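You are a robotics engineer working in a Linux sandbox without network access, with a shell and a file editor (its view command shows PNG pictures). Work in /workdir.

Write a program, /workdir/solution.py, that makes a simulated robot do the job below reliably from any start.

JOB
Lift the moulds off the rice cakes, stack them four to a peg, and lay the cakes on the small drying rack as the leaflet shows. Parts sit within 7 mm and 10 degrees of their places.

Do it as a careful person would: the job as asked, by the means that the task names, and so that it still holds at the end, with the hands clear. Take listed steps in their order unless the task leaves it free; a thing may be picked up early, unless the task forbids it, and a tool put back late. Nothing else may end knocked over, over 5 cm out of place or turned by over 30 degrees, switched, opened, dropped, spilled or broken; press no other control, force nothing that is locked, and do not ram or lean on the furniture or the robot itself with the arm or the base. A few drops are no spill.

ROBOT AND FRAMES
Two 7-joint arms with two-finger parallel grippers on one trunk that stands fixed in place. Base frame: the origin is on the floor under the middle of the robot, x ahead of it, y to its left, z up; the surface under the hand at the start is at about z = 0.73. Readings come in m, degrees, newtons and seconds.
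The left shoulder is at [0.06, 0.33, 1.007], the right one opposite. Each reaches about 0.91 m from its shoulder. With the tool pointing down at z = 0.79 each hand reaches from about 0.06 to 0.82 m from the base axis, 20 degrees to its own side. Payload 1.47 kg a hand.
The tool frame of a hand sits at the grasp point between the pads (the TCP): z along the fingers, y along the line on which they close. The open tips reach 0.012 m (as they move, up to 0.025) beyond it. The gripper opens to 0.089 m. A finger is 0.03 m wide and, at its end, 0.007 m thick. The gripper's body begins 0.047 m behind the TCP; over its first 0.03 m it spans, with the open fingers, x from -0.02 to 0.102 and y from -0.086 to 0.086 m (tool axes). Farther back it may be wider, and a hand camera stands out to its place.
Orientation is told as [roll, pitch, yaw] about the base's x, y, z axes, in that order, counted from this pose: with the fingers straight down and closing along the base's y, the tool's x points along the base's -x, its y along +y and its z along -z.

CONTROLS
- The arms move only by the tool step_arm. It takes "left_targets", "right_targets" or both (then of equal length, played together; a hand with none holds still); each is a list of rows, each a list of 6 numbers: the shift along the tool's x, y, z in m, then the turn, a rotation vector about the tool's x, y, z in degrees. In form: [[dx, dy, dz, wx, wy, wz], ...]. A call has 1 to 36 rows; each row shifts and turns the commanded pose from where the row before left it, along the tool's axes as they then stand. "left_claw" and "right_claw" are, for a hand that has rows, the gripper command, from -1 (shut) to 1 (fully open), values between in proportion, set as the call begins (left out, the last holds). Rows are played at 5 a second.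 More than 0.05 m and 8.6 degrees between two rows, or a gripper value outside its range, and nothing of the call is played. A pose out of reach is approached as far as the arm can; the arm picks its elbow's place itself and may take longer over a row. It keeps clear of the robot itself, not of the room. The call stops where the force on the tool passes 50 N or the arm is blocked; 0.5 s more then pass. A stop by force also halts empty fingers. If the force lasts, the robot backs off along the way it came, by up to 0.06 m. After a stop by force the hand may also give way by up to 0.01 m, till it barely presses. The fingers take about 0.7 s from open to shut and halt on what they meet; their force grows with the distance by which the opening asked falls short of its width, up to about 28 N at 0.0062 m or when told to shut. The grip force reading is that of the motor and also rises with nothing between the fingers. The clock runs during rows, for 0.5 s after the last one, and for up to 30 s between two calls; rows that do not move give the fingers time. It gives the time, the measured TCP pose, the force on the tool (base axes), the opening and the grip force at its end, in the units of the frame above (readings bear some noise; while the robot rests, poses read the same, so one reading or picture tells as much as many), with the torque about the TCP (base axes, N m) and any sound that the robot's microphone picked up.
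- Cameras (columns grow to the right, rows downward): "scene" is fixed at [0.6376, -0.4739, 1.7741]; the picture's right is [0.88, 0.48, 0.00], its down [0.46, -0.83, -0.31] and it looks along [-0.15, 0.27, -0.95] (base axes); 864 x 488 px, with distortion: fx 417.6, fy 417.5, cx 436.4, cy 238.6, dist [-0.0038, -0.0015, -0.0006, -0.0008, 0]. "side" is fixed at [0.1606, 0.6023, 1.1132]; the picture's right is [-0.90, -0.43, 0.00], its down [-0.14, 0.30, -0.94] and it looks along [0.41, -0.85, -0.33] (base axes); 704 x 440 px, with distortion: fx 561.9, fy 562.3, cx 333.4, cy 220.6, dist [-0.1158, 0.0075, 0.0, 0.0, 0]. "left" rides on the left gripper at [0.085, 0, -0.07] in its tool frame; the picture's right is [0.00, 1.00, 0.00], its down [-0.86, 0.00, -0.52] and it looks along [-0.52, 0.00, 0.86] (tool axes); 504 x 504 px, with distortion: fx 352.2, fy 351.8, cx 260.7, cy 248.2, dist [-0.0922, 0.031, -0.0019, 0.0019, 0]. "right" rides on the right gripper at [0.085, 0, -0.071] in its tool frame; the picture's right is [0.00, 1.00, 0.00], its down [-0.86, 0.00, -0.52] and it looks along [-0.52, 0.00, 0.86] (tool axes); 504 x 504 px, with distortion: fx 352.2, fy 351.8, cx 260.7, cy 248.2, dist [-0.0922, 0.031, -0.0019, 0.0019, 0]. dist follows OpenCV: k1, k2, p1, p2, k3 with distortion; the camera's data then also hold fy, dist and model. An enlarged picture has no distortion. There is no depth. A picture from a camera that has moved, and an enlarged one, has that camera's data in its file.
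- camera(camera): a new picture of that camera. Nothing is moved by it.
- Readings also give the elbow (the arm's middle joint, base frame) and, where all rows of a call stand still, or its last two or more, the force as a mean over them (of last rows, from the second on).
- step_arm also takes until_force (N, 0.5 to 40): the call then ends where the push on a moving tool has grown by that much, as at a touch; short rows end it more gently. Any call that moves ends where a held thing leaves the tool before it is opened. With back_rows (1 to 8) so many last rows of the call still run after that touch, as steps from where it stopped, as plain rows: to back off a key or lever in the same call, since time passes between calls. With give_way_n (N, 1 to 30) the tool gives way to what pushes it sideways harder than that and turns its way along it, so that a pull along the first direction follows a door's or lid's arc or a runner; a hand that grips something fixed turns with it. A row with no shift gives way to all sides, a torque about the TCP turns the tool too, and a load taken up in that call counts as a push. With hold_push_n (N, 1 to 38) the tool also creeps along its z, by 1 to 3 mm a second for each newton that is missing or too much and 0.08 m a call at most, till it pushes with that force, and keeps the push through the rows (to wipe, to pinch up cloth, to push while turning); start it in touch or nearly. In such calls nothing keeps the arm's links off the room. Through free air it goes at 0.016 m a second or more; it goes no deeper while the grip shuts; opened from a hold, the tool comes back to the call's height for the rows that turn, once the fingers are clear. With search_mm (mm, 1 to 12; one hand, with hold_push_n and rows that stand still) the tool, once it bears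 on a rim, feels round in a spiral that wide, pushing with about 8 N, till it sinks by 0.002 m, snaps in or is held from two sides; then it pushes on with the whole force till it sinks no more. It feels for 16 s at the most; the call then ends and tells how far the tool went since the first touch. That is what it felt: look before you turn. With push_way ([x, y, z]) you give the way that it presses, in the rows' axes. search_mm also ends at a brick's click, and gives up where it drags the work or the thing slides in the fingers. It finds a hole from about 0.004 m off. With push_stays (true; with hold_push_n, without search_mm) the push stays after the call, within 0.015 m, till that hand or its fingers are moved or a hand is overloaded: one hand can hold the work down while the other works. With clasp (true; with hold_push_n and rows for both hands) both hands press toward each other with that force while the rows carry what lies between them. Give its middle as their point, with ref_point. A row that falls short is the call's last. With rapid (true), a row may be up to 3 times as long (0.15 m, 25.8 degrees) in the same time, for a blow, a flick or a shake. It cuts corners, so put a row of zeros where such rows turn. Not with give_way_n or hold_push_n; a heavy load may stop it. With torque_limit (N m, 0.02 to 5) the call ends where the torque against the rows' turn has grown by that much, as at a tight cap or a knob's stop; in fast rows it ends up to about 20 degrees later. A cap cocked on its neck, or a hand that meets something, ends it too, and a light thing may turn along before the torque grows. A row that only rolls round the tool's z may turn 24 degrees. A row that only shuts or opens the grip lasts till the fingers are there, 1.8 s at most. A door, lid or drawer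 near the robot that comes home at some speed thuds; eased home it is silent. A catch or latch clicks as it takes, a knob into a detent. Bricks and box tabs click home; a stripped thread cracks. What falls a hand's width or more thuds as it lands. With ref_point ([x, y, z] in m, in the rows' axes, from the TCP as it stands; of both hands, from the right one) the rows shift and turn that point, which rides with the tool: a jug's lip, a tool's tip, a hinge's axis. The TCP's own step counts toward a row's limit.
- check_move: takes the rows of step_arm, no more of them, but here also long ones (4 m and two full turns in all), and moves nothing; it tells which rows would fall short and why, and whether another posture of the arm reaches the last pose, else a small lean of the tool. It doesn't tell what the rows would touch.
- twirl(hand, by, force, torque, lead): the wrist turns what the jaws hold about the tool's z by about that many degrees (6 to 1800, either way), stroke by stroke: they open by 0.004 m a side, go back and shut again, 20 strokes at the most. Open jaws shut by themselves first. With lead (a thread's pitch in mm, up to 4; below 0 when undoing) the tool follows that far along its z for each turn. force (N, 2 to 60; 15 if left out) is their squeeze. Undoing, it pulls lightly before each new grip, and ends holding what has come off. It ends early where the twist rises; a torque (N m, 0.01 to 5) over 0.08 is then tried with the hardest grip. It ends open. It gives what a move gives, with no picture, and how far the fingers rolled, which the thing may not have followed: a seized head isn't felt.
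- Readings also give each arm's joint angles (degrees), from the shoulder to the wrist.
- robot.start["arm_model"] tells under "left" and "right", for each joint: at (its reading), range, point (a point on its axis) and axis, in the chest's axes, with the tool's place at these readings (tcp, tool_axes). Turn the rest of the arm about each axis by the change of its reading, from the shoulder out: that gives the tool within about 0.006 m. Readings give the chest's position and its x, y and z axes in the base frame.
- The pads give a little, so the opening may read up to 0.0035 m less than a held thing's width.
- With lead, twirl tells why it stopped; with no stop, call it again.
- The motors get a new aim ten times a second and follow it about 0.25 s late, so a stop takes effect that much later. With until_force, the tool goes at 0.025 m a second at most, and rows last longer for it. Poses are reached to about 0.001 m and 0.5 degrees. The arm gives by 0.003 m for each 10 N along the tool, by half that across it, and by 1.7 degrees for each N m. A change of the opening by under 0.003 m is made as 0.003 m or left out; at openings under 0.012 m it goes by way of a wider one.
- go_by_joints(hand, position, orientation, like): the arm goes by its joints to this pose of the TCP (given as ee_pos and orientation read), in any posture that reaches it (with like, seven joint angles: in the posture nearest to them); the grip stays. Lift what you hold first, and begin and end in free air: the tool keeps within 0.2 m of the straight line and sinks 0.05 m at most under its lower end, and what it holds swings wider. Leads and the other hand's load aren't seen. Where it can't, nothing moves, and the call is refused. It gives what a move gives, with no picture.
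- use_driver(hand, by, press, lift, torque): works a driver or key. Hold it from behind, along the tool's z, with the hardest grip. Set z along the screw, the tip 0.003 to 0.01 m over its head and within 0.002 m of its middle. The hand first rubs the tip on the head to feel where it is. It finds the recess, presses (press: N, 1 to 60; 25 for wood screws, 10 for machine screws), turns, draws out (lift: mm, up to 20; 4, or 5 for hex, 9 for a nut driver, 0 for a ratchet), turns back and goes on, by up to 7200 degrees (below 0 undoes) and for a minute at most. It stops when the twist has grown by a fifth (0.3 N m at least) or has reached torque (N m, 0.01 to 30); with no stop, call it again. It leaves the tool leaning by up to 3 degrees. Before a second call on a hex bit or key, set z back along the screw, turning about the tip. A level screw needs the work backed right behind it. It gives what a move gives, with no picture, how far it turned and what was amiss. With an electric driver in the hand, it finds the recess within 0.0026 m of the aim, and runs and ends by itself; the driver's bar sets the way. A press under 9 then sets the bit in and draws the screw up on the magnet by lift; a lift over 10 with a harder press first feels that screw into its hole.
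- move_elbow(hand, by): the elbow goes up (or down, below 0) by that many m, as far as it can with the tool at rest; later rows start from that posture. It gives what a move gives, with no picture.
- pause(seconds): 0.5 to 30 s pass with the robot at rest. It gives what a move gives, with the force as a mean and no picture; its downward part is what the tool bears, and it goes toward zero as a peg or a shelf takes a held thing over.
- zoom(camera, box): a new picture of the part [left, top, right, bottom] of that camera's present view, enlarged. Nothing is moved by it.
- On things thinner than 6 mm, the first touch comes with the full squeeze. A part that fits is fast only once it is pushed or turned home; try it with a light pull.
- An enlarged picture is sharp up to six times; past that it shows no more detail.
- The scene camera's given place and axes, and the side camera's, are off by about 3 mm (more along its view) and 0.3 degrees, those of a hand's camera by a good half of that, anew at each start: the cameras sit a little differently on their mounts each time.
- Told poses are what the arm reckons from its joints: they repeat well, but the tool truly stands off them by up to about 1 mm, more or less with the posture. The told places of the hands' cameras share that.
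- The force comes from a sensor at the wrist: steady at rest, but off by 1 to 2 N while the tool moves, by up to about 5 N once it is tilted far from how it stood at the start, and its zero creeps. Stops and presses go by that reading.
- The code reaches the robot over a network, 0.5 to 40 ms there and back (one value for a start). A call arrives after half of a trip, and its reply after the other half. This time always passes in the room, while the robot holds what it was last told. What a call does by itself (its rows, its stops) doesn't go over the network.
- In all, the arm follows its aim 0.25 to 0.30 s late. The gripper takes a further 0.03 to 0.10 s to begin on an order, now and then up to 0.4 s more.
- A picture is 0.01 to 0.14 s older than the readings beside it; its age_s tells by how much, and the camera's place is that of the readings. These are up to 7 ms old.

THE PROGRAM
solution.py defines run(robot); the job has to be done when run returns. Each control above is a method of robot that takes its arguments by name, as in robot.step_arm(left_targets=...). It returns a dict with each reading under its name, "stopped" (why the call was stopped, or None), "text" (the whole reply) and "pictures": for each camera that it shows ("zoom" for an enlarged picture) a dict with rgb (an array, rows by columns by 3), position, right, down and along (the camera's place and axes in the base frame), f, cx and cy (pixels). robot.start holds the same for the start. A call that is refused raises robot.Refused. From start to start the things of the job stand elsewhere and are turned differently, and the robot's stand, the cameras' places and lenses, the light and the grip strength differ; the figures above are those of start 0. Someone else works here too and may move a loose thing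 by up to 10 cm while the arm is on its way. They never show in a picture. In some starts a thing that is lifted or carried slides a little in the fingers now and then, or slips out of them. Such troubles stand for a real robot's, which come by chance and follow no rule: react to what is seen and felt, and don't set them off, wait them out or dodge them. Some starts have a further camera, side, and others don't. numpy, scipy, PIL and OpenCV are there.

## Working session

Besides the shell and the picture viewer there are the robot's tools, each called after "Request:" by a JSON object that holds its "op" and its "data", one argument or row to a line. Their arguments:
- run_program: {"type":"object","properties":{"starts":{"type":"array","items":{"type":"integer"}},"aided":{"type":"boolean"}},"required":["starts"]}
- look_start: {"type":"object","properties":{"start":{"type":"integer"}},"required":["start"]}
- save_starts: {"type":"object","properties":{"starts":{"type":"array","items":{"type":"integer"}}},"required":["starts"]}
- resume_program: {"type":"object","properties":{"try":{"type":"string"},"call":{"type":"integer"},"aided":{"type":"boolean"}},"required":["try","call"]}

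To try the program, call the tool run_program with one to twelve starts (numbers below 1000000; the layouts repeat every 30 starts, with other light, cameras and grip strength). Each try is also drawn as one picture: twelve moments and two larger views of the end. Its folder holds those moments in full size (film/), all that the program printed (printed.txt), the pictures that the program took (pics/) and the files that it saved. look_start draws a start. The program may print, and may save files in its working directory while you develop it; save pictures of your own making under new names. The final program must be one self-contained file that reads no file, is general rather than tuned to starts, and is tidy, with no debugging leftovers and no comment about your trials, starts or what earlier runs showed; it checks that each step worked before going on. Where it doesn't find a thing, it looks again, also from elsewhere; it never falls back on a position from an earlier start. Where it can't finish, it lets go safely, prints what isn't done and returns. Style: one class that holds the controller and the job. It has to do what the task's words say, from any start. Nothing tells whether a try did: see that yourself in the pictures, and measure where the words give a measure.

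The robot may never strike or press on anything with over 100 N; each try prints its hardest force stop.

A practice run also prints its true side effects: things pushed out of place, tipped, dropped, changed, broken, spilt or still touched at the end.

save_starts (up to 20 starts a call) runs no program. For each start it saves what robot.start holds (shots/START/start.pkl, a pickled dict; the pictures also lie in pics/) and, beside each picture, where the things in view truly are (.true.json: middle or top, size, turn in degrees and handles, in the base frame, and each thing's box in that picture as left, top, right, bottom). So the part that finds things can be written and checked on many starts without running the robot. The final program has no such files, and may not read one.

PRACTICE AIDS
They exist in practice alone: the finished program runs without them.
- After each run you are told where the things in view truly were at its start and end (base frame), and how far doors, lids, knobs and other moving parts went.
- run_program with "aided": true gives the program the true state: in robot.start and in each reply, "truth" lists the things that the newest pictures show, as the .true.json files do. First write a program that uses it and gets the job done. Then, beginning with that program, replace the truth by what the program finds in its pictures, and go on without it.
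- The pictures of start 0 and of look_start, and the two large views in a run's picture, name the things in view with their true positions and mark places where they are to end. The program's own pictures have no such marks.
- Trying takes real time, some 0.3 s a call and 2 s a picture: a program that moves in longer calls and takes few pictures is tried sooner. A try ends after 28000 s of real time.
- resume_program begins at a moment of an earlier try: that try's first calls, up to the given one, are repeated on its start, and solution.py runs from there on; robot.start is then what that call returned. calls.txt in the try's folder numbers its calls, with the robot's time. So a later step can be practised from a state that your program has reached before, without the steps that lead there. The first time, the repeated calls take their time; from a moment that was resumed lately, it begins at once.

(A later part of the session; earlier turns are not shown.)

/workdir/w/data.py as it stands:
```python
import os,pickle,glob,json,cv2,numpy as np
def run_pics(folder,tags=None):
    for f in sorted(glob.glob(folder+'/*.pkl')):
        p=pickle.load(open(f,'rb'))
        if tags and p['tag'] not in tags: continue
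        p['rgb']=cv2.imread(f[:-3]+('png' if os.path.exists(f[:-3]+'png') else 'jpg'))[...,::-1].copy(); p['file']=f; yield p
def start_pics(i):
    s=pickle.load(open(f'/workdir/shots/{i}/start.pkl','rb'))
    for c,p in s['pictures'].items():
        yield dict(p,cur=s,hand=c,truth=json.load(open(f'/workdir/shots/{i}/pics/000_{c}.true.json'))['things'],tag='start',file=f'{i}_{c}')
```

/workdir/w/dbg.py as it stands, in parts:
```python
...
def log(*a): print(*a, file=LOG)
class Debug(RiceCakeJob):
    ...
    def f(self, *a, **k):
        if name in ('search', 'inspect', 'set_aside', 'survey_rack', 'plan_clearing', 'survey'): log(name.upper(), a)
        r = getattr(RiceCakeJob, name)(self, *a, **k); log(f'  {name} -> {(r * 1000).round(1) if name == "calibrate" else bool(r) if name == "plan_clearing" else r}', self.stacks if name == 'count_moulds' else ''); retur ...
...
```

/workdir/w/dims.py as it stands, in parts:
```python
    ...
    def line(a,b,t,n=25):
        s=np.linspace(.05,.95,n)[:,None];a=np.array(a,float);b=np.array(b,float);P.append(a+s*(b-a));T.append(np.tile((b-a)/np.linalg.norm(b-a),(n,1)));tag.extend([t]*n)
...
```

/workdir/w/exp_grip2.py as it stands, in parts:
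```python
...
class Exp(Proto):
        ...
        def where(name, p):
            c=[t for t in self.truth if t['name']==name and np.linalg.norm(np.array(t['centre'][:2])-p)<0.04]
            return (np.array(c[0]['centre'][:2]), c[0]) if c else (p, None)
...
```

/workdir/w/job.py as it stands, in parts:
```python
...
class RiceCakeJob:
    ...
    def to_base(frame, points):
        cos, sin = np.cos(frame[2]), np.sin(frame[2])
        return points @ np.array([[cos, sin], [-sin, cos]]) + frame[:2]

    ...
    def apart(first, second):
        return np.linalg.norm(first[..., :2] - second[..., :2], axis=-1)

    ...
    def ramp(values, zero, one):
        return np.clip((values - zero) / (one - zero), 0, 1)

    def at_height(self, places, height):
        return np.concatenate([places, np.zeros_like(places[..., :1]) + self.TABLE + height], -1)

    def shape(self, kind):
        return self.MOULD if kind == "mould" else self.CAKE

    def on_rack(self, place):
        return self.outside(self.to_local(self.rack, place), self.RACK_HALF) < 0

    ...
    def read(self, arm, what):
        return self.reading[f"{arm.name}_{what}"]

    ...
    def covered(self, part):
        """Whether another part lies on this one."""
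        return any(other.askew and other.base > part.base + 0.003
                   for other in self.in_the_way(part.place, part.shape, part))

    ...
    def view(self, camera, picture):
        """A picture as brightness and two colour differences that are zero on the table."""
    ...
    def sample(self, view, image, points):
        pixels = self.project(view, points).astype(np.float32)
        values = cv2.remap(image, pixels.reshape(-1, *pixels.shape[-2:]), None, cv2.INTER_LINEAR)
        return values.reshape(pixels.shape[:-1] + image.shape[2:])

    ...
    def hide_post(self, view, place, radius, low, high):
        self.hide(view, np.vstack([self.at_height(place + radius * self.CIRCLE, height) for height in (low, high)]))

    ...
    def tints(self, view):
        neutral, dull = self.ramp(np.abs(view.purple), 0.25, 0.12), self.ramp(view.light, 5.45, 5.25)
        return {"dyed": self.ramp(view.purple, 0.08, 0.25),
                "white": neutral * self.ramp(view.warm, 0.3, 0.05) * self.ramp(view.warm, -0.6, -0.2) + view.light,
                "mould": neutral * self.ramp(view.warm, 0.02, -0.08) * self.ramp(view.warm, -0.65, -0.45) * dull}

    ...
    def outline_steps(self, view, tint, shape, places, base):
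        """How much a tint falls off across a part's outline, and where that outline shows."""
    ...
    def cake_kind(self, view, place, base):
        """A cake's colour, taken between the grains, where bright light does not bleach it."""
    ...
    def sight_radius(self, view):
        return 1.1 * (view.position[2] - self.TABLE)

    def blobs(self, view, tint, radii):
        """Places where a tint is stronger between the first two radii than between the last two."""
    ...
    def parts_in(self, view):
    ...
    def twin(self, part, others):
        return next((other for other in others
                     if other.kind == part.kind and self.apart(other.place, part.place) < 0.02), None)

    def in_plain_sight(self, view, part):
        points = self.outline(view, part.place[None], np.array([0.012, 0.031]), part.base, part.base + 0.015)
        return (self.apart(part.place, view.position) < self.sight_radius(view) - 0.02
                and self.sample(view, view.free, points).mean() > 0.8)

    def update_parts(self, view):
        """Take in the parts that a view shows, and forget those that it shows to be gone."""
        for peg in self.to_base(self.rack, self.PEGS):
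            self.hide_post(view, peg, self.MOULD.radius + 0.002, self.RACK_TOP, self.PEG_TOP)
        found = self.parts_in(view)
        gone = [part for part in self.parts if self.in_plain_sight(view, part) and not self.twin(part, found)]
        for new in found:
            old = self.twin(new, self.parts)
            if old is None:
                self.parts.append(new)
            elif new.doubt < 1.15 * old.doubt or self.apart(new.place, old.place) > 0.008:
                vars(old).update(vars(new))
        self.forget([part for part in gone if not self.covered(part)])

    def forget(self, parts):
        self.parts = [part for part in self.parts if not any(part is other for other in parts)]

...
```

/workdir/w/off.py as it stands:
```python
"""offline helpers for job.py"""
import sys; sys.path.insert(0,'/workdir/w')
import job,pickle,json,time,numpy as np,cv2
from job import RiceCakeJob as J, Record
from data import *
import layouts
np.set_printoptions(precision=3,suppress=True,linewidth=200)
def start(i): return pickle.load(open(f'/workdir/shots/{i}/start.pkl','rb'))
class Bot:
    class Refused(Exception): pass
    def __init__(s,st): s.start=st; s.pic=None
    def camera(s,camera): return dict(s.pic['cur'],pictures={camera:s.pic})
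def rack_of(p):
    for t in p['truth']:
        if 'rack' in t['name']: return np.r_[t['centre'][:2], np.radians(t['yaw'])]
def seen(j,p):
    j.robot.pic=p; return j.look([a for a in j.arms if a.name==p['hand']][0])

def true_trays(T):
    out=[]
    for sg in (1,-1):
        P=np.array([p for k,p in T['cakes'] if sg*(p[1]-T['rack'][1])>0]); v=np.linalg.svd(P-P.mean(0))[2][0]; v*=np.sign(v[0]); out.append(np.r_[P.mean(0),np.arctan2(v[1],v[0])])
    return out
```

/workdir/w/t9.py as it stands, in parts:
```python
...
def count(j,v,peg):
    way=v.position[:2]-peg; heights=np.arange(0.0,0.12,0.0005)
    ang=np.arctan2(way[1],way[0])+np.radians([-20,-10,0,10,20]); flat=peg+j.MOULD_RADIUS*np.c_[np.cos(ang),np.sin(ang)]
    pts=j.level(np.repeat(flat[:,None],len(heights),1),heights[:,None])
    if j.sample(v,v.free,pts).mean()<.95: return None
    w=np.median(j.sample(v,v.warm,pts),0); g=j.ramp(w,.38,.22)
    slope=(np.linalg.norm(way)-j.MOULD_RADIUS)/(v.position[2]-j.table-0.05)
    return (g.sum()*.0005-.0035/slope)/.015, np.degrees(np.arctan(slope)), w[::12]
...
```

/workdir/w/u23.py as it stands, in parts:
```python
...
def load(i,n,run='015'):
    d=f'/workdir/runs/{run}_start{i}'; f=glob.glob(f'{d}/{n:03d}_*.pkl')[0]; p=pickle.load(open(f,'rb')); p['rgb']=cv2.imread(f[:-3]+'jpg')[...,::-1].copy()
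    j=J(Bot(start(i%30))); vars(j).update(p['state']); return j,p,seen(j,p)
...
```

```bash
cd /workdir; f=runs/017_start26/log.txt; sed -n '450,480p;567,670p' $f | grep -v "mv [lr]\|outline" | cut -c1-200; echo; grep -n "0\.4[23].* -0\.6[01]" $f | grep parts | cut -c1-200 | head -20
```

```text
  deliver -> True
  look 76 transfer right
    weave fit 0.68 shift [0.1 1. ] 0.0
    parts + black[ 0.5   -0.204] 
  PICK err planned [-2.1 -3.5] final [-0.2 -1.2]
  RESULT seen [array([1.4, 0. ])] true [(array([ 1.6, -0.8]), 0)]
TRANSFER black [ 0.426 -0.609] off [ 0.   0.  16.1] right cost 5.6 pose [  0.426  -0.609   0.758 180.16    0.   ] slot [-0.104  0.035] t=546.0
  raise_elbow -> None 
  look 77 approach right
  look 78 approach right
    parts + pink[ 0.429 -0.612] - black[ 0.428 -0.612]
  approach -> False 
  pick -> False 
SURVEY (array([ 0.428, -0.612]),)
  raise_elbow -> None 
  look 79 look_over right
    parts + black[ 0.428 -0.609]ASKEW(b21 s[-0. -0.]) 
  survey_tray -> True 
  survey -> None 
  PICK err planned [-3.3  2.1] final [-0.7 -0.5]
  RESULT seen [] true []
TRANSFER black [0.543 0.078] off [ 0.1 -0.  17.1] right cost 15.6 pose [  0.543   0.077   0.759 227.684   4.   ] slot [-0.104  0.035] t=560.2
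  raise_elbow -> None 
PLAN_CLEARING ('black',)
  plan_clearing -> True 
TRANSFER black [ 0.428 -0.609] ASKEW off [ 0.   0.  16.1] right cost 0.3 pose [  0.428  -0.609   0.776 157.842   0.   ] slot None t=637.3
  raise_elbow -> None 
  look 94 approach right
    askew black[ 0.434 -0.615]ASKEW(b21 s[-0. -0.])
  look 95 approach right
    askew black[ 0.434 -0.615]ASKEW(b21 s[-0. -0.])
    parts  - black[ 0.434 -0.615]ASKEW(b21 s[-0. -0.])
  approach -> False 
  pick -> False 
SURVEY (array([ 0.434, -0.615]),)
  raise_elbow -> None 
  look 96 look_over right
    parts + black[ 0.427 -0.609]ASKEW(b21 s[-0. -0.]) 
  survey_tray -> True 
  survey -> None 
  PICK err planned [-1.1  2.3] final [ 4.8 -3.6]
PLAN_CLEARING ('black',)
  plan_clearing -> True 
TRANSFER black [ 0.427 -0.609] ASKEW off [ 0.   0.  16.1] right cost 0.5 pose [  0.427  -0.609   0.776 135.283   0.   ] slot None t=651.0
  raise_elbow -> None 
  look 97 approach right
    askew black[ 0.435 -0.621]ASKEW(b21 s[-0. -0.])
  look 98 approach right
    askew black[ 0.435 -0.621]ASKEW(b21 s[-0. -0.])
    parts  - black[ 0.435 -0.621]ASKEW(b21 s[-0. -0.])
  approach -> False 
  pick -> False 
SURVEY (array([ 0.435, -0.621]),)
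  raise_elbow -> None 
  look 99 look_over right
    parts + black[ 0.428 -0.608]ASKEW(b21 s[-0. -0.]) 
  survey_tray -> True 
  survey -> None 
  PICK err planned [-2.   2.4] final [ 6.1 -9.6]
PLAN_CLEARING ('black',)
  plan_clearing -> True 
TRANSFER black [ 0.428 -0.608] ASKEW off [ 0.   0.  16.1] right cost 1.2 pose [  0.428  -0.608   0.776 202.867   0.   ] slot None t=665.0
  raise_elbow -> None 
  look 100 approach right
    askew black[ 0.439 -0.606]ASKEW(b21 s[-0. -0.])
  look 101 approach right
    askew black[ 0.439 -0.606]ASKEW(b21 s[-0. -0.])
    parts  - black[ 0.439 -0.606]ASKEW(b21 s[-0. -0.])
  approach -> False 
  pick -> False 
SURVEY (array([ 0.439, -0.606]),)
  raise_elbow -> None 
  look 102 look_over right
    parts + black[ 0.428 -0.609]ASKEW(b21 s[-0. -0.]) 
  survey_tray -> True 
  survey -> None 
  PICK err planned [-1.2  2.7] final [10.2  4.8]
PLAN_CLEARING ('black',)
  plan_clearing -> True 
TRANSFER black [ 0.428 -0.609] ASKEW off [ 0.   0.  16.1] right cost 0.4 pose [  0.428  -0.609   0.776 225.311   0.   ] slot None t=680.3
  look 103 approach right
    askew black[ 0.437 -0.603]ASKEW(b21 s[-0. -0.])
  look 104 approach right
    askew black[ 0.44  -0.598]ASKEW(b21 s[-0. -0.])
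  approach -> True 
    jaws w0.0428 g0.0 F[-0.2, 0.8, 0.2]
  look 105 check_load right
LOST black
  pick -> False 
SURVEY (array([ 0.44 , -0.598]),)
  look 106 look_over right
    parts + black[ 0.428 -0.611] 
  survey_tray -> True 
  survey -> None 
  PICK err planned [-1.   1.9] final [11.5 13. ]
PLAN_CLEARING ('black',)
  plan_clearing -> False 

30:    parts + black[ 0.429 -0.61 ] pink[ 0.516 -0.606] pink[ 0.337 -0.531] black[ 0.511 -0.518] white[ 0.343 -0.616] white[ 0.421 -0.528] mould[ 0.429 -0.611] mould[ 0.515 -0.605] mould[ 0.423 -0.525
463:    parts + pink[ 0.429 -0.612] - black[ 0.428 -0.612]
474:    parts + black[ 0.428 -0.609]ASKEW(b21 s[-0. -0.]) 
577:    parts  - black[ 0.434 -0.615]ASKEW(b21 s[-0. -0.])
588:    parts + black[ 0.427 -0.609]ASKEW(b21 s[-0. -0.]) 
613:    parts + black[ 0.428 -0.608]ASKEW(b21 s[-0. -0.]) 
627:    parts  - black[ 0.439 -0.606]ASKEW(b21 s[-0. -0.])
638:    parts + black[ 0.428 -0.609]ASKEW(b21 s[-0. -0.]) 
665:    parts + black[ 0.428 -0.611] 
```

```bash
cd /workdir; sed -n '695,725p;800,825p' runs/017_start29/log.txt | grep -v "mv [lr]\|outline" | cut -c1-200; echo; sed -n '785,810p' runs/017_start25/log.txt | cut -c1-260
```

```text
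  look 127 check_load right true-in-hand white [-1.9  0.2 16.7] tilt 0
  pick -> True 
  look 128 check_load right true-in-hand white [-1.2  0.7 16.3] tilt 0
    weave fit 0.66 shift [0. 0.] 0.0
  look 129 check_load right true-in-hand white [-0.5 -0.1 16.8] tilt 0
    weave fit 0.55 shift [0. 0.] 0.0
    jaws w0.0564 g0.1 F[0.0, 0.0, 0.4]
  deliver -> True
  look 130 transfer right
    weave fit 0.65 shift [0. 0.] 0.0
    parts + white[ 0.353 -0.199] - pink[ 0.424 -0.192]
  PICK err planned [1.2 0.7] final [1.7 0.7]
  RESULT seen [array([-0.3,  0.4])] true [(array([0.1, 0.5]), 0)]
SEARCH ('pink',)
  look 131 look_over right
    parts + pink[ 0.421 -0.192] 
  search -> None 
TRANSFER white [0.436 0.143] off [ 0.   0.  16.1] right cost 1.8 pose [  0.436   0.143   0.758 141.484   0.   ] slot [ 0.035 -0.104] t=839.8
  look 132 approach right
  look 133 approach right
  look 149 check_load right true-in-hand white [ 0.5  0.2 16.6] tilt 0
    weave fit 0.56 shift [0. 0.] 0.0
  look 150 check_load right true-in-hand white [-0.2  0.5 17.1] tilt 0
    weave fit 0.33 shift [-13.1 105.2] 0.0
    jaws w0.0556 g0.2 F[0.0, 0.2, 0.5]
  deliver -> True
  look 151 transfer right
    weave fit 0.56 shift [0. 0.] 0.0
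    parts + white[ 0.346 -0.129] - pink[ 0.417 -0.122] pink[ 0.424 -0.191]
  PICK err planned [-1.2 -0.6] final [-0.3  0.9]
  RESULT seen [array([-0.6,  0.9])] true [(array([-0.7,  2.1]), 0)]
SEARCH ('pink',)
  look 152 look_over right
    parts + pink[ 0.422 -0.193] pink[ 0.414 -0.124] 
  search -> None 
INSPECT ()
SURVEY_RACK ()
  raise_elbow -> None 

    mv r t=985.2 [  0.506  -0.283   0.86  328.475   0.   ] ok err[ 0.1 -0.8 -1.1] F[-0.5, 0.0, 0.0] w0.0556 g0.0 J[  -3    5    9  131   -1   44 -142] {}  
  deliver -> True
  look 142 transfer right
    weave fit 0.73 shift [0. 0.] 0.0
    parts + white[ 0.505 -0.282] 
  PICK err planned [-0.2  0.9] final [ 0.9 -0.8]
  RESULT seen [array([0.8, 0.7])] true [(array([1.1, 0.3]), 0)]
TRANSFER white [ 0.315 -0.62 ] off [ 0.1  0.  17.1] right cost 13.0 pose [  0.314  -0.621   0.759 228.769   4.   ] slot [-0.104 -0.104] t=985.2
    mv r t=989.7 [  0.314  -0.621   0.86  228.769   4.   ] ok err[-0.3 -0.5 -1.9] F[-0.5, 0.3, 0.1] w0.0636 g0.0 J[ -32   -6  -19  143    3   43 -102] {'opening': 0.064}  
  look 143 approach right
    mv r t=994.3 [  0.315  -0.621   0.787 228.769   4.   ] ok err[ 0.2  0.  -2. ] F[-0.4, 0.3, 0.0] w0.0636 g0.0 J[ -31    6  -18  146   12   30 -109] {'guard': 3.0, 'step': 0.012}  
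  look 144 approach right
    mv r t=997.2 [  0.314  -0.622   0.761 228.769   4.   ] ok err[ 0.1  0.4 -1.6] F[-0.5, 0.0, 0.0] w0.0636 g0.1 J[ -32   10  -17  146   16   26 -112] {'guard': 3.0, 'step': 0.004}  
  approach -> True 
    mv r t=998.9 [  0.314  -0.622   0.761 228.769   4.   ] SHORT err[-0.   0.2 -2.1] F[-0.5, 0.1, 0.0] w0.046 g2.0 J[ -32   10  -17  146   16   26 -112] {'opening': 0.043} stopped in row 3 (right hand): the held thing left the tool; the commanded pose is now t
    jaws w0.0428 g2.1 F[-0.4, 0.0, 0.6]
    mv r t=1001.7 [  0.314  -0.622   0.785 228.7     4.1  ] ok err[-0.4 -0.1 -0.5] F[-0.7, -0.2, -0.6] w0.0428 g3.1 J[ -31    6  -18  146   12   30 -109] {'step': 0.008}  
    mv r t=1003.3 [  0.314  -0.622   0.86  228.7     4.1  ] ok err[ 0.1 -0.6  0.2] F[-0.2, -0.2, -0.3] w0.0428 g2.4 J[ -31   -6  -19  143    3   44 -102] {}  
  look 145 check_load right true-in-hand white [-0.9  0.  17.2] tilt 0
  pick -> True 
    mv r t=1006.1 [  0.495  -0.352   0.86  169.592   4.   ] ok err[-0.3  0.2 -0.1] F[-0.4, 0.1, -0.2] w0.0428 g3.0 J[-15   0  12 137   0  38   8] {'opening': None}  
  look 146 check_load right true-in-hand white [-0.7  0.3 16.9] tilt 1
    weave fit 0.61 shift [0. 0.] 0.0
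    mv r t=1010.5 [  0.495  -0.352   0.796 169.592   4.   ] ok err[-0.2 -0.3 -0.9] F[-0.4, 0.3, -0.1] w0.0428 g3.1 J[-14   9  11 139  -5  28  11] {'guard': 3.0, 'step': 0.012}  
  look 147 check_load right true-in-hand white [-0.1 -0.6 17.3] tilt 0
    weave fit 0.51 shift [-0.1 -1. ] 0.0
```

```bash
cd /workdir/w; cat mm.py; python3 mm.py /tmp/a.png 4 1 ../runs/017_start26/077_*.jpg ../runs/017_start26/078_*.jpg ../runs/017_start29/130_*.jpg ../runs/017_start29/151_*.jpg
cat > u25.py <<'EOF'
"""colour features of true cakes in all logged pictures"""
from off import *
import glob
from multiprocessing import Pool
def one(d):
    i=int(d.split('start')[1]); R=[]; st=start(i%30)
    for p in run_pics(d):
        if not p.get('truth'): continue
        j=J(Bot(st)); vars(j).update(p['state'])
        if j.rack is None: continue
        v=seen(j,p)
        for peg in j.to_base(j.rack,j.PEGS): j.hide_post(v,peg,.0315,.018,.092)
        if j.held and p['tag']!='x':
            j.held.shape=j.shape(j.held.kind)
        for t in p['truth']:
            if 'cake' not in t['name']: continue
            c=np.array(t['centre'])
            if j.apart(c,v.position)>j.sight_radius(v): continue
            top=j.at_height(c[:2]+np.linspace(.003,.015,7)[:,None,None]*j.CIRCLE,c[2]-.73+.009)
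            se=j.sample(v,v.free,top)>.99
            if se.mean()<.9: continue
            if j.held and np.linalg.norm(c-v.tcp)>.04: continue
            light,warm,purple=(j.sample(v,im,top)[se] for im in (v.light,v.warm,v.purple))
            sh=light<=max(np.percentile(light,15),5.25)
            R.append((i,int(p['file'].split('/')[-1][:3]),t['name'].split()[0],np.median(warm[sh]),np.median(purple[sh]),np.median(light),np.percentile(light,90),v.position[2]-.73,p['hand'],np.median(v.light[v.free>.99])))
    return R
if __name__=='__main__':
    R=sum(Pool(2).map(one,sorted(glob.glob('/workdir/runs/01[4-7]_start*/log.txt') and [f[:-8] for f in glob.glob('/workdir/runs/01[4-7]_start*/log.txt')])),[])
    pickle.dump(R,open('/tmp/col.pkl','wb')); print(len(R))
EOF
time python3 u25.py
```

```text
import sys,cv2,numpy as np
# usage: mm.py out cols scale files...
out,cols,sc=sys.argv[1],int(sys.argv[2]),float(sys.argv[3])
ims=[]
for f in sys.argv[4:]:
    m=cv2.imread(f); m=cv2.resize(m,None,fx=sc,fy=sc,interpolation=cv2.INTER_AREA if sc<1 else cv2.INTER_CUBIC); cv2.putText(m,f.split('/')[-1][:-4],(4,14),0,.5,(0,255,255),1); ims.append(m)
H=max(m.shape[0] for m in ims);W=max(m.shape[1] for m in ims)
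o=np.zeros((H*((len(ims)+cols-1)//cols),W*cols,3),np.uint8)
for k,m in enumerate(ims): o[k//cols*H:k//cols*H+m.shape[0],k%cols*W:k%cols*W+m.shape[1]]=m
cv2.imwrite(out,o)
6516
real	0m18.261s
user	0m32.817s
sys	0m1.619s
```

```bash
cd /workdir/w; cat > u26.py <<'EOF'
import pickle,numpy as np,cv2
R=pickle.load(open('/tmp/col.pkl','rb'))
im=np.full((700,2000,3),255,np.uint8); C={'black':(0,0,0),'pink':(160,80,255),'white':(0,170,0)}
for r in R:
    cv2.circle(im,(int(400+r[3]*700),int(560-r[4]*700)),2,C[r[2]],-1)
    cv2.circle(im,(int(1400+(r[4]-r[3])*600),int(690-(r[5]-2.8)*230)),2,C[r[2]],-1)
for w in (-.4,.6): pass
cv2.line(im,(int(400-.2*700),int(560-.13*700)),(int(400+.4*700),int(560-.73*700)),(255,0,0)); cv2.line(im,(0,int(560-.13*700)),(950,int(560-.13*700)),(255,0,0)); cv2.line(im,(int(1400+.33*600),0),(int(1400+.33*600),700),(255,0,0))
for l in (3,3.5,4,4.5,5,5.5): cv2.putText(im,str(l),(1000,int(690-(l-2.8)*230)),0,.5,(0,0,0))
cv2.imwrite('/tmp/b.png',im)
def kind(r):
    w,p=r[3:5]
    if p>.13: return 'black' if p-w>.33 else 'pink'
    return 'white' if p>-.15 and -.25<w<.25 else None
for r in R:
    if kind(r)!=r[2]: print(r[:3],np.round(r[3:8],2),r[8],round(r[9],2),kind(r))
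EOF
python3 u26.py | head -70
```

```text
(23, 4, 'white') [0.26 0.01 5.13 5.3  0.31] right 4.89 None
(23, 4, 'white') [ 0.27 -0.    5.34  5.45  0.31] right 4.89 None
(22, 47, 'black') [-0.2   0.08  4.13  4.72  0.31] left 5.0 white
(22, 59, 'black') [-0.17  0.14  4.35  5.05  0.31] right 5.19 pink
(22, 137, 'black') [-0.05  0.05  4.1   4.29  0.14] left 4.82 white
(26, 92, 'black') [0.13 0.45 3.21 3.57 0.14] right 4.89 pink
(26, 96, 'black') [0.12 0.39 3.02 3.39 0.2 ] right 4.86 pink
(26, 109, 'black') [0.1  0.43 3.42 4.51 0.13] right 4.8 pink
(27, 207, 'white') [0.04 0.55 3.92 4.16 0.31] right 4.95 black
(27, 208, 'white') [0.05 0.56 3.83 4.11 0.2 ] right 4.9 black
(27, 209, 'white') [0.05 0.57 3.9  4.16 0.13] right 4.81 black
(27, 210, 'white') [0.06 0.57 3.88 4.15 0.2 ] right 4.88 black
(27, 224, 'black') [0.06 0.38 3.46 3.7  0.2 ] right 4.68 pink
(27, 228, 'black') [0.1  0.36 3.38 3.73 0.2 ] right 5.01 pink
(27, 230, 'black') [0.11 0.44 3.21 3.69 0.14] right 4.44 pink
(27, 231, 'black') [0.05 0.32 3.66 3.9  0.2 ] right 4.73 pink
(29, 136, 'black') [0.08 0.4  2.97 3.4  0.2 ] left 4.72 pink
(29, 137, 'black') [0.11 0.41 2.92 3.3  0.13] left 4.74 pink
(26, 73, 'black') [0.13 0.42 3.23 3.61 0.2 ] right 5.1 pink
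(26, 74, 'black') [0.15 0.43 3.16 3.53 0.2 ] right 4.78 pink
(26, 75, 'black') [0.14 0.41 3.12 3.5  0.14] right 4.76 pink
(26, 78, 'black') [0.12 0.41 3.24 3.56 0.12] right 4.84 pink
(3, 108, 'black') [0.13 0.42 3.13 3.52 0.2 ] right 4.97 pink
(3, 120, 'black') [0.13 0.44 3.29 3.62 0.2 ] right 4.65 pink
(3, 121, 'black') [0.13 0.43 3.33 3.69 0.14] right 4.49 pink
```

View /tmp/a.png

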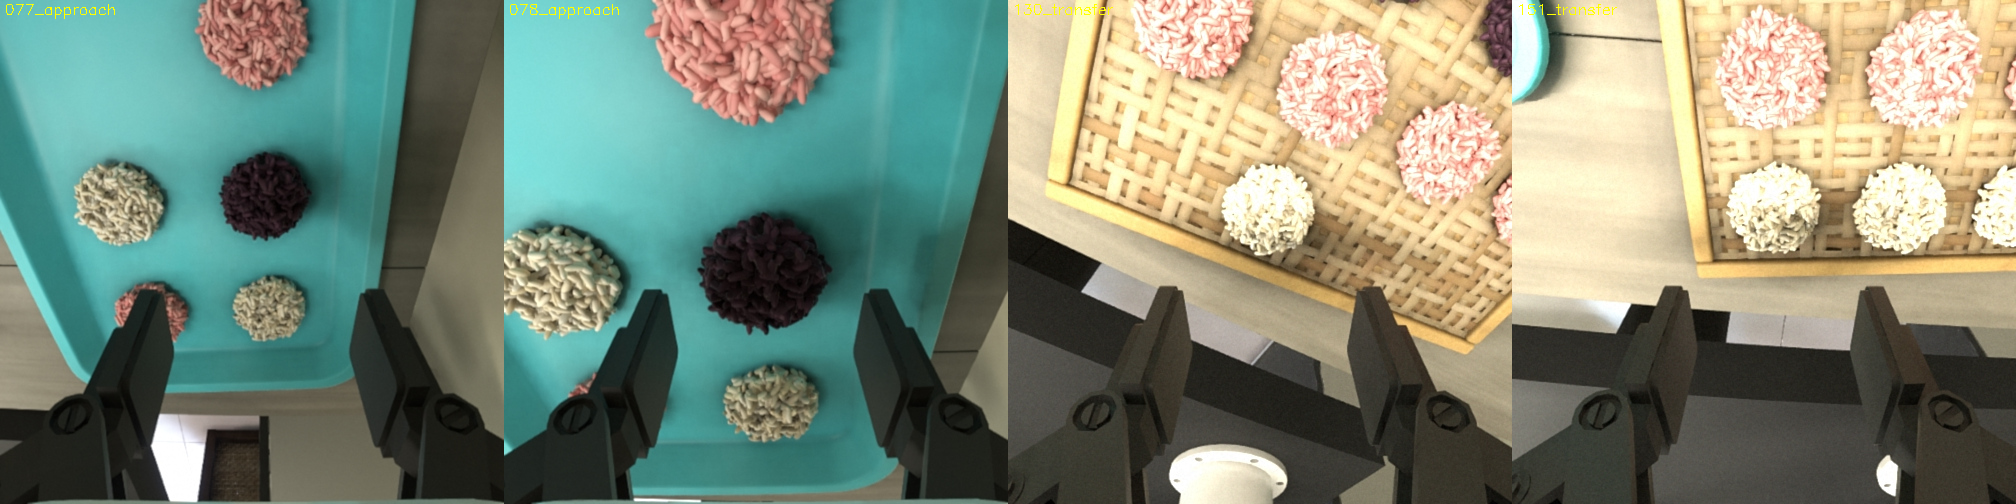

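View /tmp/b.png

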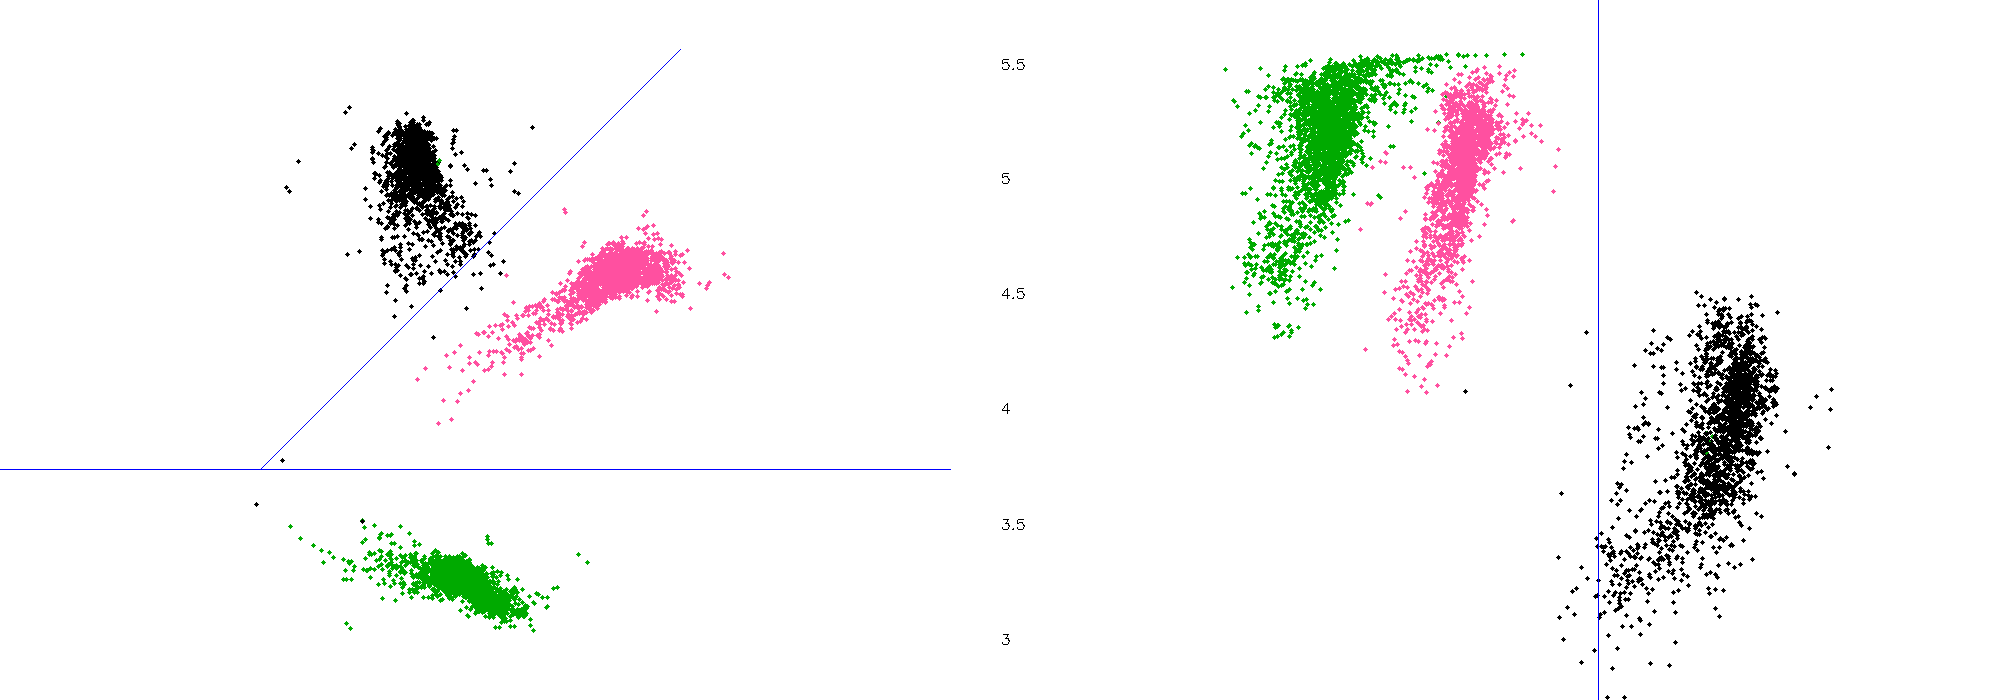

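```bash
cd /workdir/w; python3 - <<'EOF'
s=open('job.py').read()
def rep(a,b,n=1):
    global s
    assert s.count(a)==n,(s.count(a),a)
    s=s.replace(a,b)
rep("""return "black" if purple - warm > 0.33 else "pink\"""","""return "black" if purple - warm > 0.18 * (np.median(light) - 2.7) else "pink\"""")
rep("""        self.forget([part for part in gone if not self.covered(part)])
""","""        for part in sorted(gone, key=lambda part: -part.base):
            if not self.covered(part):
                self.forget([part])
""")
open('job.py','w').write(s)
EOF
cat > u27.py <<'EOF'
"""misses and phantoms of parts_in against the truth, on logged pictures"""
from off import *
import glob
from multiprocessing import Pool
class V(J):
    def sought(s,k): return False
def one(d):
    i=int(d.split('start')[1]); R=[]; st=start(i%30)
    for p in run_pics(d,('transfer','approach','look_over')):
        n=int(p['file'].split('/')[-1][:3])
        if not p.get('truth') or n<7: continue
        j=V(Bot(st)); vars(j).update(p['state'])
        if j.held: continue
        for q in j.parts: q.shape=j.shape(q.kind); vars(q).update(fallen=False,askew=False,slope=np.zeros(2))
        v=seen(j,p)
        for peg in j.to_base(j.rack,j.PEGS): j.hide_post(v,peg,.0315,.018,.092)
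        found=j.parts_in(v)
        for t in p['truth']:
            if 'cake' not in t['name'] or 5<t['tilt']<175: continue
            c=np.array(t['centre']); q=Record(kind=t['name'].split()[0],place=c[:2],base=c[2]-.739)
            if not j.in_plain_sight(v,q) or any(o.kind=='mould' and .008<j.apart(o.place,c)<.05 for o in j.parts): continue
            f=j.twin(q,found); R.append((d[-11:],n,q.kind,None if f is None else (f.place-c[:2])*1000,round(v.position[2]-.73,2),bool(j.on_rack(c))))
        for f in found:
            if f.kind!='mould' and not j.twin(f,j.parts) and not any(f.kind in t['name'] and j.apart(f.place,np.array(t['centre']))<.02 for t in p['truth']) and not j.on_rack(f.place): R.append((d[-11:],n,'new '+f.kind,None,f.place,0))
    return R
if __name__=='__main__':
    D=sorted(f[:-8] for a in sys.argv[1:] for f in glob.glob(f'/workdir/runs/{a}/log.txt'))
    R=sum(Pool(2).map(one,D,1),[]); print(len(R))
    for k in ('black','pink','white'):
        E=np.array([np.linalg.norm(r[3]) for r in R if r[2]==k and r[3] is not None]); print(k,len(E),np.percentile(E,[50,90,99,100]))
    for r in R:
        if r[3] is None: print(r[0],r[1],r[2],r[4],r[5])
EOF
time python3 u27.py '017_start*' '014_start*'
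```

```text
2550
black 775 [ 2.054  4.755  9.77  13.029]
pink 740 [ 2.091  4.067  6.073 11.557]
white 1000 [2.229 4.381 6.382 8.107]
014_start19 13 white 0.21 False
014_start22 8 new black [ 0.491 -0.447] 0
014_start22 12 white 0.31 False
014_start22 14 white 0.31 False
014_start22 26 white 0.31 False
014_start22 29 white 0.31 False
014_start22 31 white 0.2 False
014_start22 33 white 0.31 False
014_start22 44 white 0.31 False
014_start22 48 white 0.31 False
014_start22 52 white 0.31 False
014_start22 55 white 0.31 False
014_start22 58 white 0.31 False
014_start22 62 white 0.31 False
014_start22 63 white 0.31 False
014_start22 65 white 0.31 False
014_start22 89 white 0.31 False
014_start22 94 white 0.31 False
014_start22 108 white 0.31 False
014_start22 112 white 0.31 False
014_start22 115 white 0.31 False
014_start22 118 white 0.31 False
014_start22 120 white 0.13 False
014_start22 123 white 0.31 False
014_start22 125 white 0.31 False
014_start22 137 white 0.31 False
014_start22 141 white 0.31 False
014_start22 150 white 0.31 False
014_start22 151 white 0.31 False
014_start22 154 white 0.31 False
017_start25 111 new pink [ 0.484 -0.581] 0
017_start28 20 white 0.31 False
017_start28 94 new black [ 0.576 -0.465] 0
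017_start29 130 pink 0.2 True
017_start29 151 pink 0.2 True
real	5m23.870s
user	10m1.899s
sys	0m5.360s
```

```bash
cd /workdir/w; cat > u28.py <<'EOF'
from u23 import *
np.set_printoptions(precision=2)
ims=[]
for n in (130,151,140):
    j,p,v=load(29,n,'017'); T=j.tints(v)
    alt=np.where(v.light>5.4,cv2.dilate(T['dyed'],np.ones((5,5))),T['dyed'])
    ims.append(np.vstack([T['dyed'],alt]))
    for t in p['truth']:
        if 'pink' in t['name']:
            c=np.array(t['centre'])
            if not j.in_plain_sight(v,Record(place=c[:2],base=c[2]-.739)): continue
            for name,tint in (('dyed',T['dyed']),('alt',alt),('white',T['white'])):
                st,se=j.outline_steps(v,tint,j.CAKE,c[None,:2],c[2]-.739); b=[g for g in j.blobs(v,tint,j.CAKE.bands) if j.apart(g,c)<.015]
                print(n,name,np.percentile(st[se],25).round(2),st[se].mean().round(2),len(b),j.cake_kind(v,c[:2],c[2]-.739))
cv2.imwrite('/tmp/a.png',np.hstack(ims)*255)
EOF
python3 u28.py
```

```text
130 dyed 0.15 0.36 1 pink
130 alt 0.49 0.62 1 pink
130 white 0.15 0.32 1 pink
151 dyed 0.08 0.26 1 pink
151 alt 0.34 0.5 1 pink
151 white -0.07 0.25 1 pink
151 dyed 0.1 0.25 1 pink
151 alt 0.38 0.55 1 pink
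151 white 0.29 0.51 1 pink[ WARN:0@0.518] global loadsave.cpp:1063 imwrite_ Unsupported depth image for selected encoder is fallbacked to CV_8U.
```

```bash
cd /workdir/w; python3 - <<'EOF'
s=open('job.py').read()
def rep(a,b,n=1):
    global s
    assert s.count(a)==n,(s.count(a),a)
    s=s.replace(a,b)
rep("""        return {"dyed": self.ramp(view.purple, 0.08, 0.25),
""","""        dyed, bleached = self.ramp(view.purple, 0.08, 0.25), view.light > 5.4
        return {"dyed": np.where(bleached, cv2.dilate(dyed, np.ones((5, 5))), dyed),
""")
open('job.py','w').write(s)
EOF
cd /workdir; F='mv [lr]\|outline\|raise_elbow\|survey -> \|weave'; sed -n '522,545p;645,705p' runs/017_start25/log.txt | grep -v "$F" | cut -c1-170; echo ==26; sed -n '496,560p' runs/017_start26/log.txt | grep -v "$F" | cut -c1-170;  echo ==28; sed -n '85,150p;247,262p;320,440p' runs/017_start28/log.txt | grep -v "$F" | cut -c1-170
```

```text
DROP pink [  0.324  -0.508   0.86  140.85    0.   ] share 0.11
    jaws w0.0556 g0.1 F[-0.3, 0.1, 0.0]
    jaws w0.0428 g0.0 F[-0.4, 0.1, 0.2]
  look 93 check_load right
LOST pink
  PICK err planned [-0.3  0.5] final [0.2 0.2]
  RESULT seen [] true []
SEARCH ('pink',)
  look 94 look_over right
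    parts + pink[ 0.324 -0.512] 
  search -> None 
TRANSFER pink [0.543 0.18 ] off [ 0.   0.  16.1] left cost 1.2 pose [  0.543   0.18    0.758 237.728   0.   ] slot [ 0.104 -0.035] t=710.1
  look 95 approach left
  look 96 approach left
  approach -> True 
    jaws w0.0443 g2.7 F[0.4, -0.2, 1.5]
    jaws w0.0556 g0.0 F[-0.2, -0.2, 0.3]
  deliver -> True
  look 117 transfer right
    parts + pink[ 0.437 -0.273] 
  RESULT seen [array([0.1, 0.4])] true []
TRANSFER pink [ 0.324 -0.512] off [ 0.   0.  16.1] right cost 5.4 pose [  0.324  -0.512   0.759 272.879   0.   ] slot [-0.104 -0.035] t=842.6
  look 118 approach right
    askew pink[ 0.324 -0.511]ASKEW(b7 s[0.05 0.2 ])
  approach -> False 
  pick -> False 
SURVEY (array([ 0.324, -0.511]),)
  look 119 look_over right
    askew pink[ 0.324 -0.511]ASKEW(b7 s[0.05 0.2 ])
  survey_tray -> True 
  PICK err planned [1.  0.8] final [1.1 1.8]
  RESULT seen [] true []
PLAN_CLEARING ('pink',)
  plan_clearing -> True 
TRANSFER pink [ 0.324 -0.511] ASKEW off [ 0.   0.  16.1] right cost 27.1 pose [  0.324  -0.511   0.762 265.533   0.   ] slot None t=849.1
  look 120 approach right
    askew pink[ 0.324 -0.512]ASKEW(b6 s[0.04 0.15])
  look 121 approach right
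    askew pink[ 0.325 -0.51 ]ASKEW(b8 s[0.06 0.24])
  approach -> True 
    jaws w0.0441 g2.9 F[-0.3, 0.0, 1.3]
  look 122 check_load right true-in-hand pink  [-4.2 -0.2 20.8] tilt 0
  pick -> True 
SET_ASIDE ()
  look 123 check_load right true-in-hand pink  [-4.1 -0.3 20.8] tilt 0
    jaws w0.0556 g0.1 F[-0.3, 0.1, 0.3]
  look 124 set_aside right
    parts + pink[0.399 0.066] 
  set_aside -> None 
  PICK err planned [1.1 1.8] final [2.  3.2]
TRANSFER pink [0.399 0.066] off [ 0.   0.  16.1] right cost 0.3 pose [  0.399   0.066   0.758 289.427   0.   ] slot [-0.104 -0.035] t=884.9
  look 125 approach right
==26
DROP black [  0.521  -0.035   0.86  198.703   4.   ] share 0.54
    jaws w0.0556 g0.1 F[-0.9, 0.6, 0.2]
    jaws w0.0428 g0.1 F[-1.0, 0.3, 0.1]
  look 83 check_load right
LOST black
  PICK err planned [ 2.5 -2.9] final [1.  0.3]
  RESULT seen [] true []
SEARCH ('black',)
  look 84 look_over right
    askew black[ 0.428 -0.609]ASKEW(b21 s[-0. -0.])
    parts + black[ 0.521 -0.036] 
  search -> None 
TRANSFER black [ 0.521 -0.036] off [ 0.   0.  16.1] right cost 6.4 pose [  0.521  -0.036   0.755 137.58    0.   ] slot [-0.104  0.035] t=590.7
  look 85 approach right
    askew black[ 0.428 -0.609]ASKEW(b21 s[-0. -0.])
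  look 86 approach right
    askew black[ 0.428 -0.609]ASKEW(b21 s[-0. -0.])
    parts + black[ 0.596 -0.018] - black[ 0.52  -0.036]
  approach -> False 
  pick -> False 
SURVEY (array([ 0.52 , -0.036]),)
  look 87 look_over right
    askew black[ 0.428 -0.609]ASKEW(b21 s[-0. -0.])
  PICK err planned [-0.1 -1.6] final [-0.9 -2.3]
  RESULT seen [] true []
TRANSFER black [ 0.596 -0.018] off [ 0.   0.  16.1] right cost 26.8 pose [  0.596  -0.018   0.755 142.752   0.   ] slot [-0.104  0.035] t=604.8
  look 88 approach right
    askew black[ 0.428 -0.609]ASKEW(b21 s[-0. -0.])
  look 89 approach right
    askew black[ 0.428 -0.609]ASKEW(b21 s[-0. -0.])
  approach -> True 
    jaws w0.0441 g2.5 F[0.0, 1.0, 2.5]
  look 90 check_load right true-in-hand black [-1.4  0.2 17.1] tilt 0
  pick -> True 
  look 91 check_load right true-in-hand black [-1.   0.4 16.6] tilt 0
    askew black[ 0.428 -0.609]ASKEW(b21 s[-0. -0.])
  look 92 check_load right true-in-hand black [-1.5  0.  16.5] tilt 0
    jaws w0.0556 g0.1 F[-0.7, 0.6, 0.3]
  deliver -> True
==28
DROP mould [  0.572   0.026   0.86  206.424   7.99 ] share 0.37
    jaws w0.0665 g0.1 F[0.0, -0.4, -0.4]
    jaws w0.0542 g0.1 F[0.0, -0.5, -0.4]
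  look 16 check_load right
LOST mould
  PICK err planned [0.3 0.5] final [0.8 0.3]
SEARCH ('mould',)
  look 17 look_over right
SURVEY (array([0.468, 0.17 ]),)
  look 18 look_over right
  survey_tray -> True 
SURVEY (array([ 0.483, -0.168]),)
SURVEY_RACK ()
  look 19 look_over right
  survey_rack -> True 
SURVEY (array([ 0.499, -0.537]),)
  look 20 look_over right
  survey_tray -> True 
  look 21 look_over right
  stack_in -> 1.098654020979656 
    parts + mould[0.577 0.023]ASKEW(b17 s[-0.33  0.6 ]) 
  count_moulds -> None [1, 0]
  search -> None 
TRANSFER mould [0.482 0.211] off [-0.1  0.  17.7] right cost 1.0 pose [  0.481   0.21    0.758 217.064   4.   ] slot [-0.07  0.11] t=155.2
  look 22 approach right
    askew mould[0.577 0.023]ASKEW(b17 s[-0.33  0.6 ])
  look 23 approach right
    askew mould[0.577 0.023]ASKEW(b17 s[-0.33  0.6 ])
  approach -> True 
    jaws w0.0588 g16.4 F[0.0, -0.5, 0.3]
  look 24 check_load right true-in-hand deep  [-0.5  0.  18. ] tilt 0
    in hand [-0.1  0.  17.7  4. ] -> [ 0.6  0.8 17.1  3.4]
  pick -> True 
  look 25 check_load right true-in-hand deep  [ 0.3  0.3 18.1] tilt 0
    in hand [ 0.6  0.8 17.1  3.4] -> [ 0.   1.  17.6  3.6]
    peg top [-0.3 -0.3] 
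    askew mould[0.577 0.023]ASKEW(b17 s[-0.33  0.6 ])
    parts  - mould[0.577 0.023]ASKEW(b17 s[-0.33  0.6 ])
DROP mould [  0.587  -0.567   0.86  230.097   4.009] share 0.02
    jaws w0.0661 g0.1 F[0.3, -0.3, -0.3]
    jaws w0.0539 g0.0 F[0.2, -0.4, -0.2]
  look 40 check_load right
LOST mould
SEARCH ('mould',)
  look 41 look_over right
    askew mould[0.577 0.023]ASKEW(b16 s[-0.33  0.59])
    parts + mould[ 0.589 -0.575] 
  search -> None 
TRANSFER mould [ 0.496 -0.493] off [ 0.   0.  16.7] right cost 0.4 pose [  0.496  -0.493   0.757 234.487   0.   ] slot [0.07 0.11] t=298.0
  look 42 approach right
  deliver -> True
  look 51 look_over right
  stack_in -> 4.026956416711028 
    askew mould[0.577 0.023]ASKEW(b16 s[-0.33  0.59])
  count_moulds -> None [2, 4]
TRANSFER mould [ 0.59  -0.575] off [-0.4  0.  18.7] right cost 3.4 pose [  0.588  -0.574   0.759 140.171   8.   ] slot [-0.07  0.11] t=380.0
  look 52 approach right
    askew mould[0.577 0.023]ASKEW(b16 s[-0.33  0.59]) mould[ 0.588 -0.574]ASKEW(b3 s[-0.15  0.12])
  approach -> False 
  pick -> False 
SURVEY (array([ 0.588, -0.574]),)
  look 53 look_over right
    askew mould[0.577 0.023]ASKEW(b16 s[-0.33  0.59]) mould[ 0.588 -0.574]ASKEW(b3 s[-0.15  0.12])
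  survey_tray -> True 
PLAN_CLEARING ('mould',)
  plan_clearing -> True 
TRANSFER mould [ 0.588 -0.574] ASKEW off [-0.8  0.  19.6] right cost 10.6 pose [  0.587  -0.571   0.76  117.693  12.   ] slot None t=389.8
  look 54 approach right
    askew mould[0.577 0.023]ASKEW(b16 s[-0.33  0.59]) mould[ 0.588 -0.574]ASKEW(b3 s[-0.14  0.12])
  look 55 approach right
    askew mould[0.577 0.023]ASKEW(b16 s[-0.33  0.59])
  approach -> True 
    jaws w0.0584 g16.5 F[-0.2, 1.0, 3.0]
  look 56 check_load right
    in hand [-0.8  0.  19.6 12. ] -> [-1.  -1.1 19.4 12.1]
  pick -> True 
SET_ASIDE ()
  look 57 check_load right
    in hand [-1.  -1.1 19.4 12.1] -> [-0.4 -0.9 18.8 11. ]
    askew mould[0.577 0.023]ASKEW(b16 s[-0.33  0.59])
    jaws w0.0655 g0.0 F[0.2, 0.6, 0.0]
  look 58 set_aside right
    askew mould[0.577 0.023]ASKEW(b16 s[-0.33  0.59])
    parts + mould[ 0.409 -0.088] 
  set_aside -> None 
TRANSFER mould [ 0.409 -0.088] off [ 0.   0.  16.7] right cost 0.1 pose [  0.409  -0.088   0.768 117.206   0.   ] slot [-0.07  0.11] t=431.7
  look 59 approach right
    askew mould[0.577 0.023]ASKEW(b16 s[-0.33  0.59])
  look 60 approach right
    askew mould[0.577 0.023]ASKEW(b16 s[-0.33  0.59])
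  approach -> True 
    jaws w0.0584 g16.5 F[0.0, 0.8, -0.6]
  look 61 check_load right
    in hand [ 0.   0.  16.7  0. ] -> [-0.1 -1.  16.7 -0.1]
  pick -> True 
  look 62 check_load right
    in hand [-0.1 -1.  16.7 -0.1] -> [ 0.2 -0.9 16.6 -0.1]
    peg top [-0.7  1.2] 
    askew mould[0.577 0.023]ASKEW(b16 s[-0.33  0.59])
    jaws w0.0655 g0.2 F[0.0, 0.8, 0.0]
  deliver -> True
  look 63 look_over right
  stack_in -> 2.9551592710939816 
    askew mould[0.577 0.023]ASKEW(b16 s[-0.33  0.59])
  count_moulds -> None [3, 4]
PLAN_CLEARING ('mould',)
  plan_clearing -> True 
TRANSFER mould [0.577 0.023] ASKEW off [-0.8  0.  19.6] right cost 53.6 pose [  0.576   0.025   0.773 124.261  12.   ] slot None t=470.0
  look 64 approach right
    askew mould[0.578 0.023]ASKEW(b16 s[-0.3   0.57])
  look 65 approach right
    askew mould[0.577 0.023]ASKEW(b17 s[-0.3   0.56])
  approach -> True 
    jaws w0.0592 g16.7 F[1.5, 0.6, 0.1]
  look 66 check_load right true-in-hand deep  [-1.3 -0.2 19.7] tilt 39
    in hand [-0.8  0.  19.6 12. ] -> [ 0.2 -1.2 18.4 47.9]
  pick -> True 
SET_ASIDE ()
  look 67 check_load right true-in-hand deep  [-0.9 -0.6 20.1] tilt 35
    in hand [ 0.2 -1.2 18.4 16. ] -> [-0.  -1.2 18.3 47.8]
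    jaws w0.0665 g0.0 F[0.6, 0.6, -0.3]
  look 68 set_aside right
    parts + mould[ 0.41  -0.088] 
  set_aside -> None 
  PICK err planned [1.4 0.6] final [1.4 0.9]
TRANSFER mould [ 0.41  -0.088] off [ 0.   0.  16.7] right cost 0.1 pose [  0.41   -0.088   0.768 124.695   0.   ] slot [-0.07  0.11] t=506.9
```

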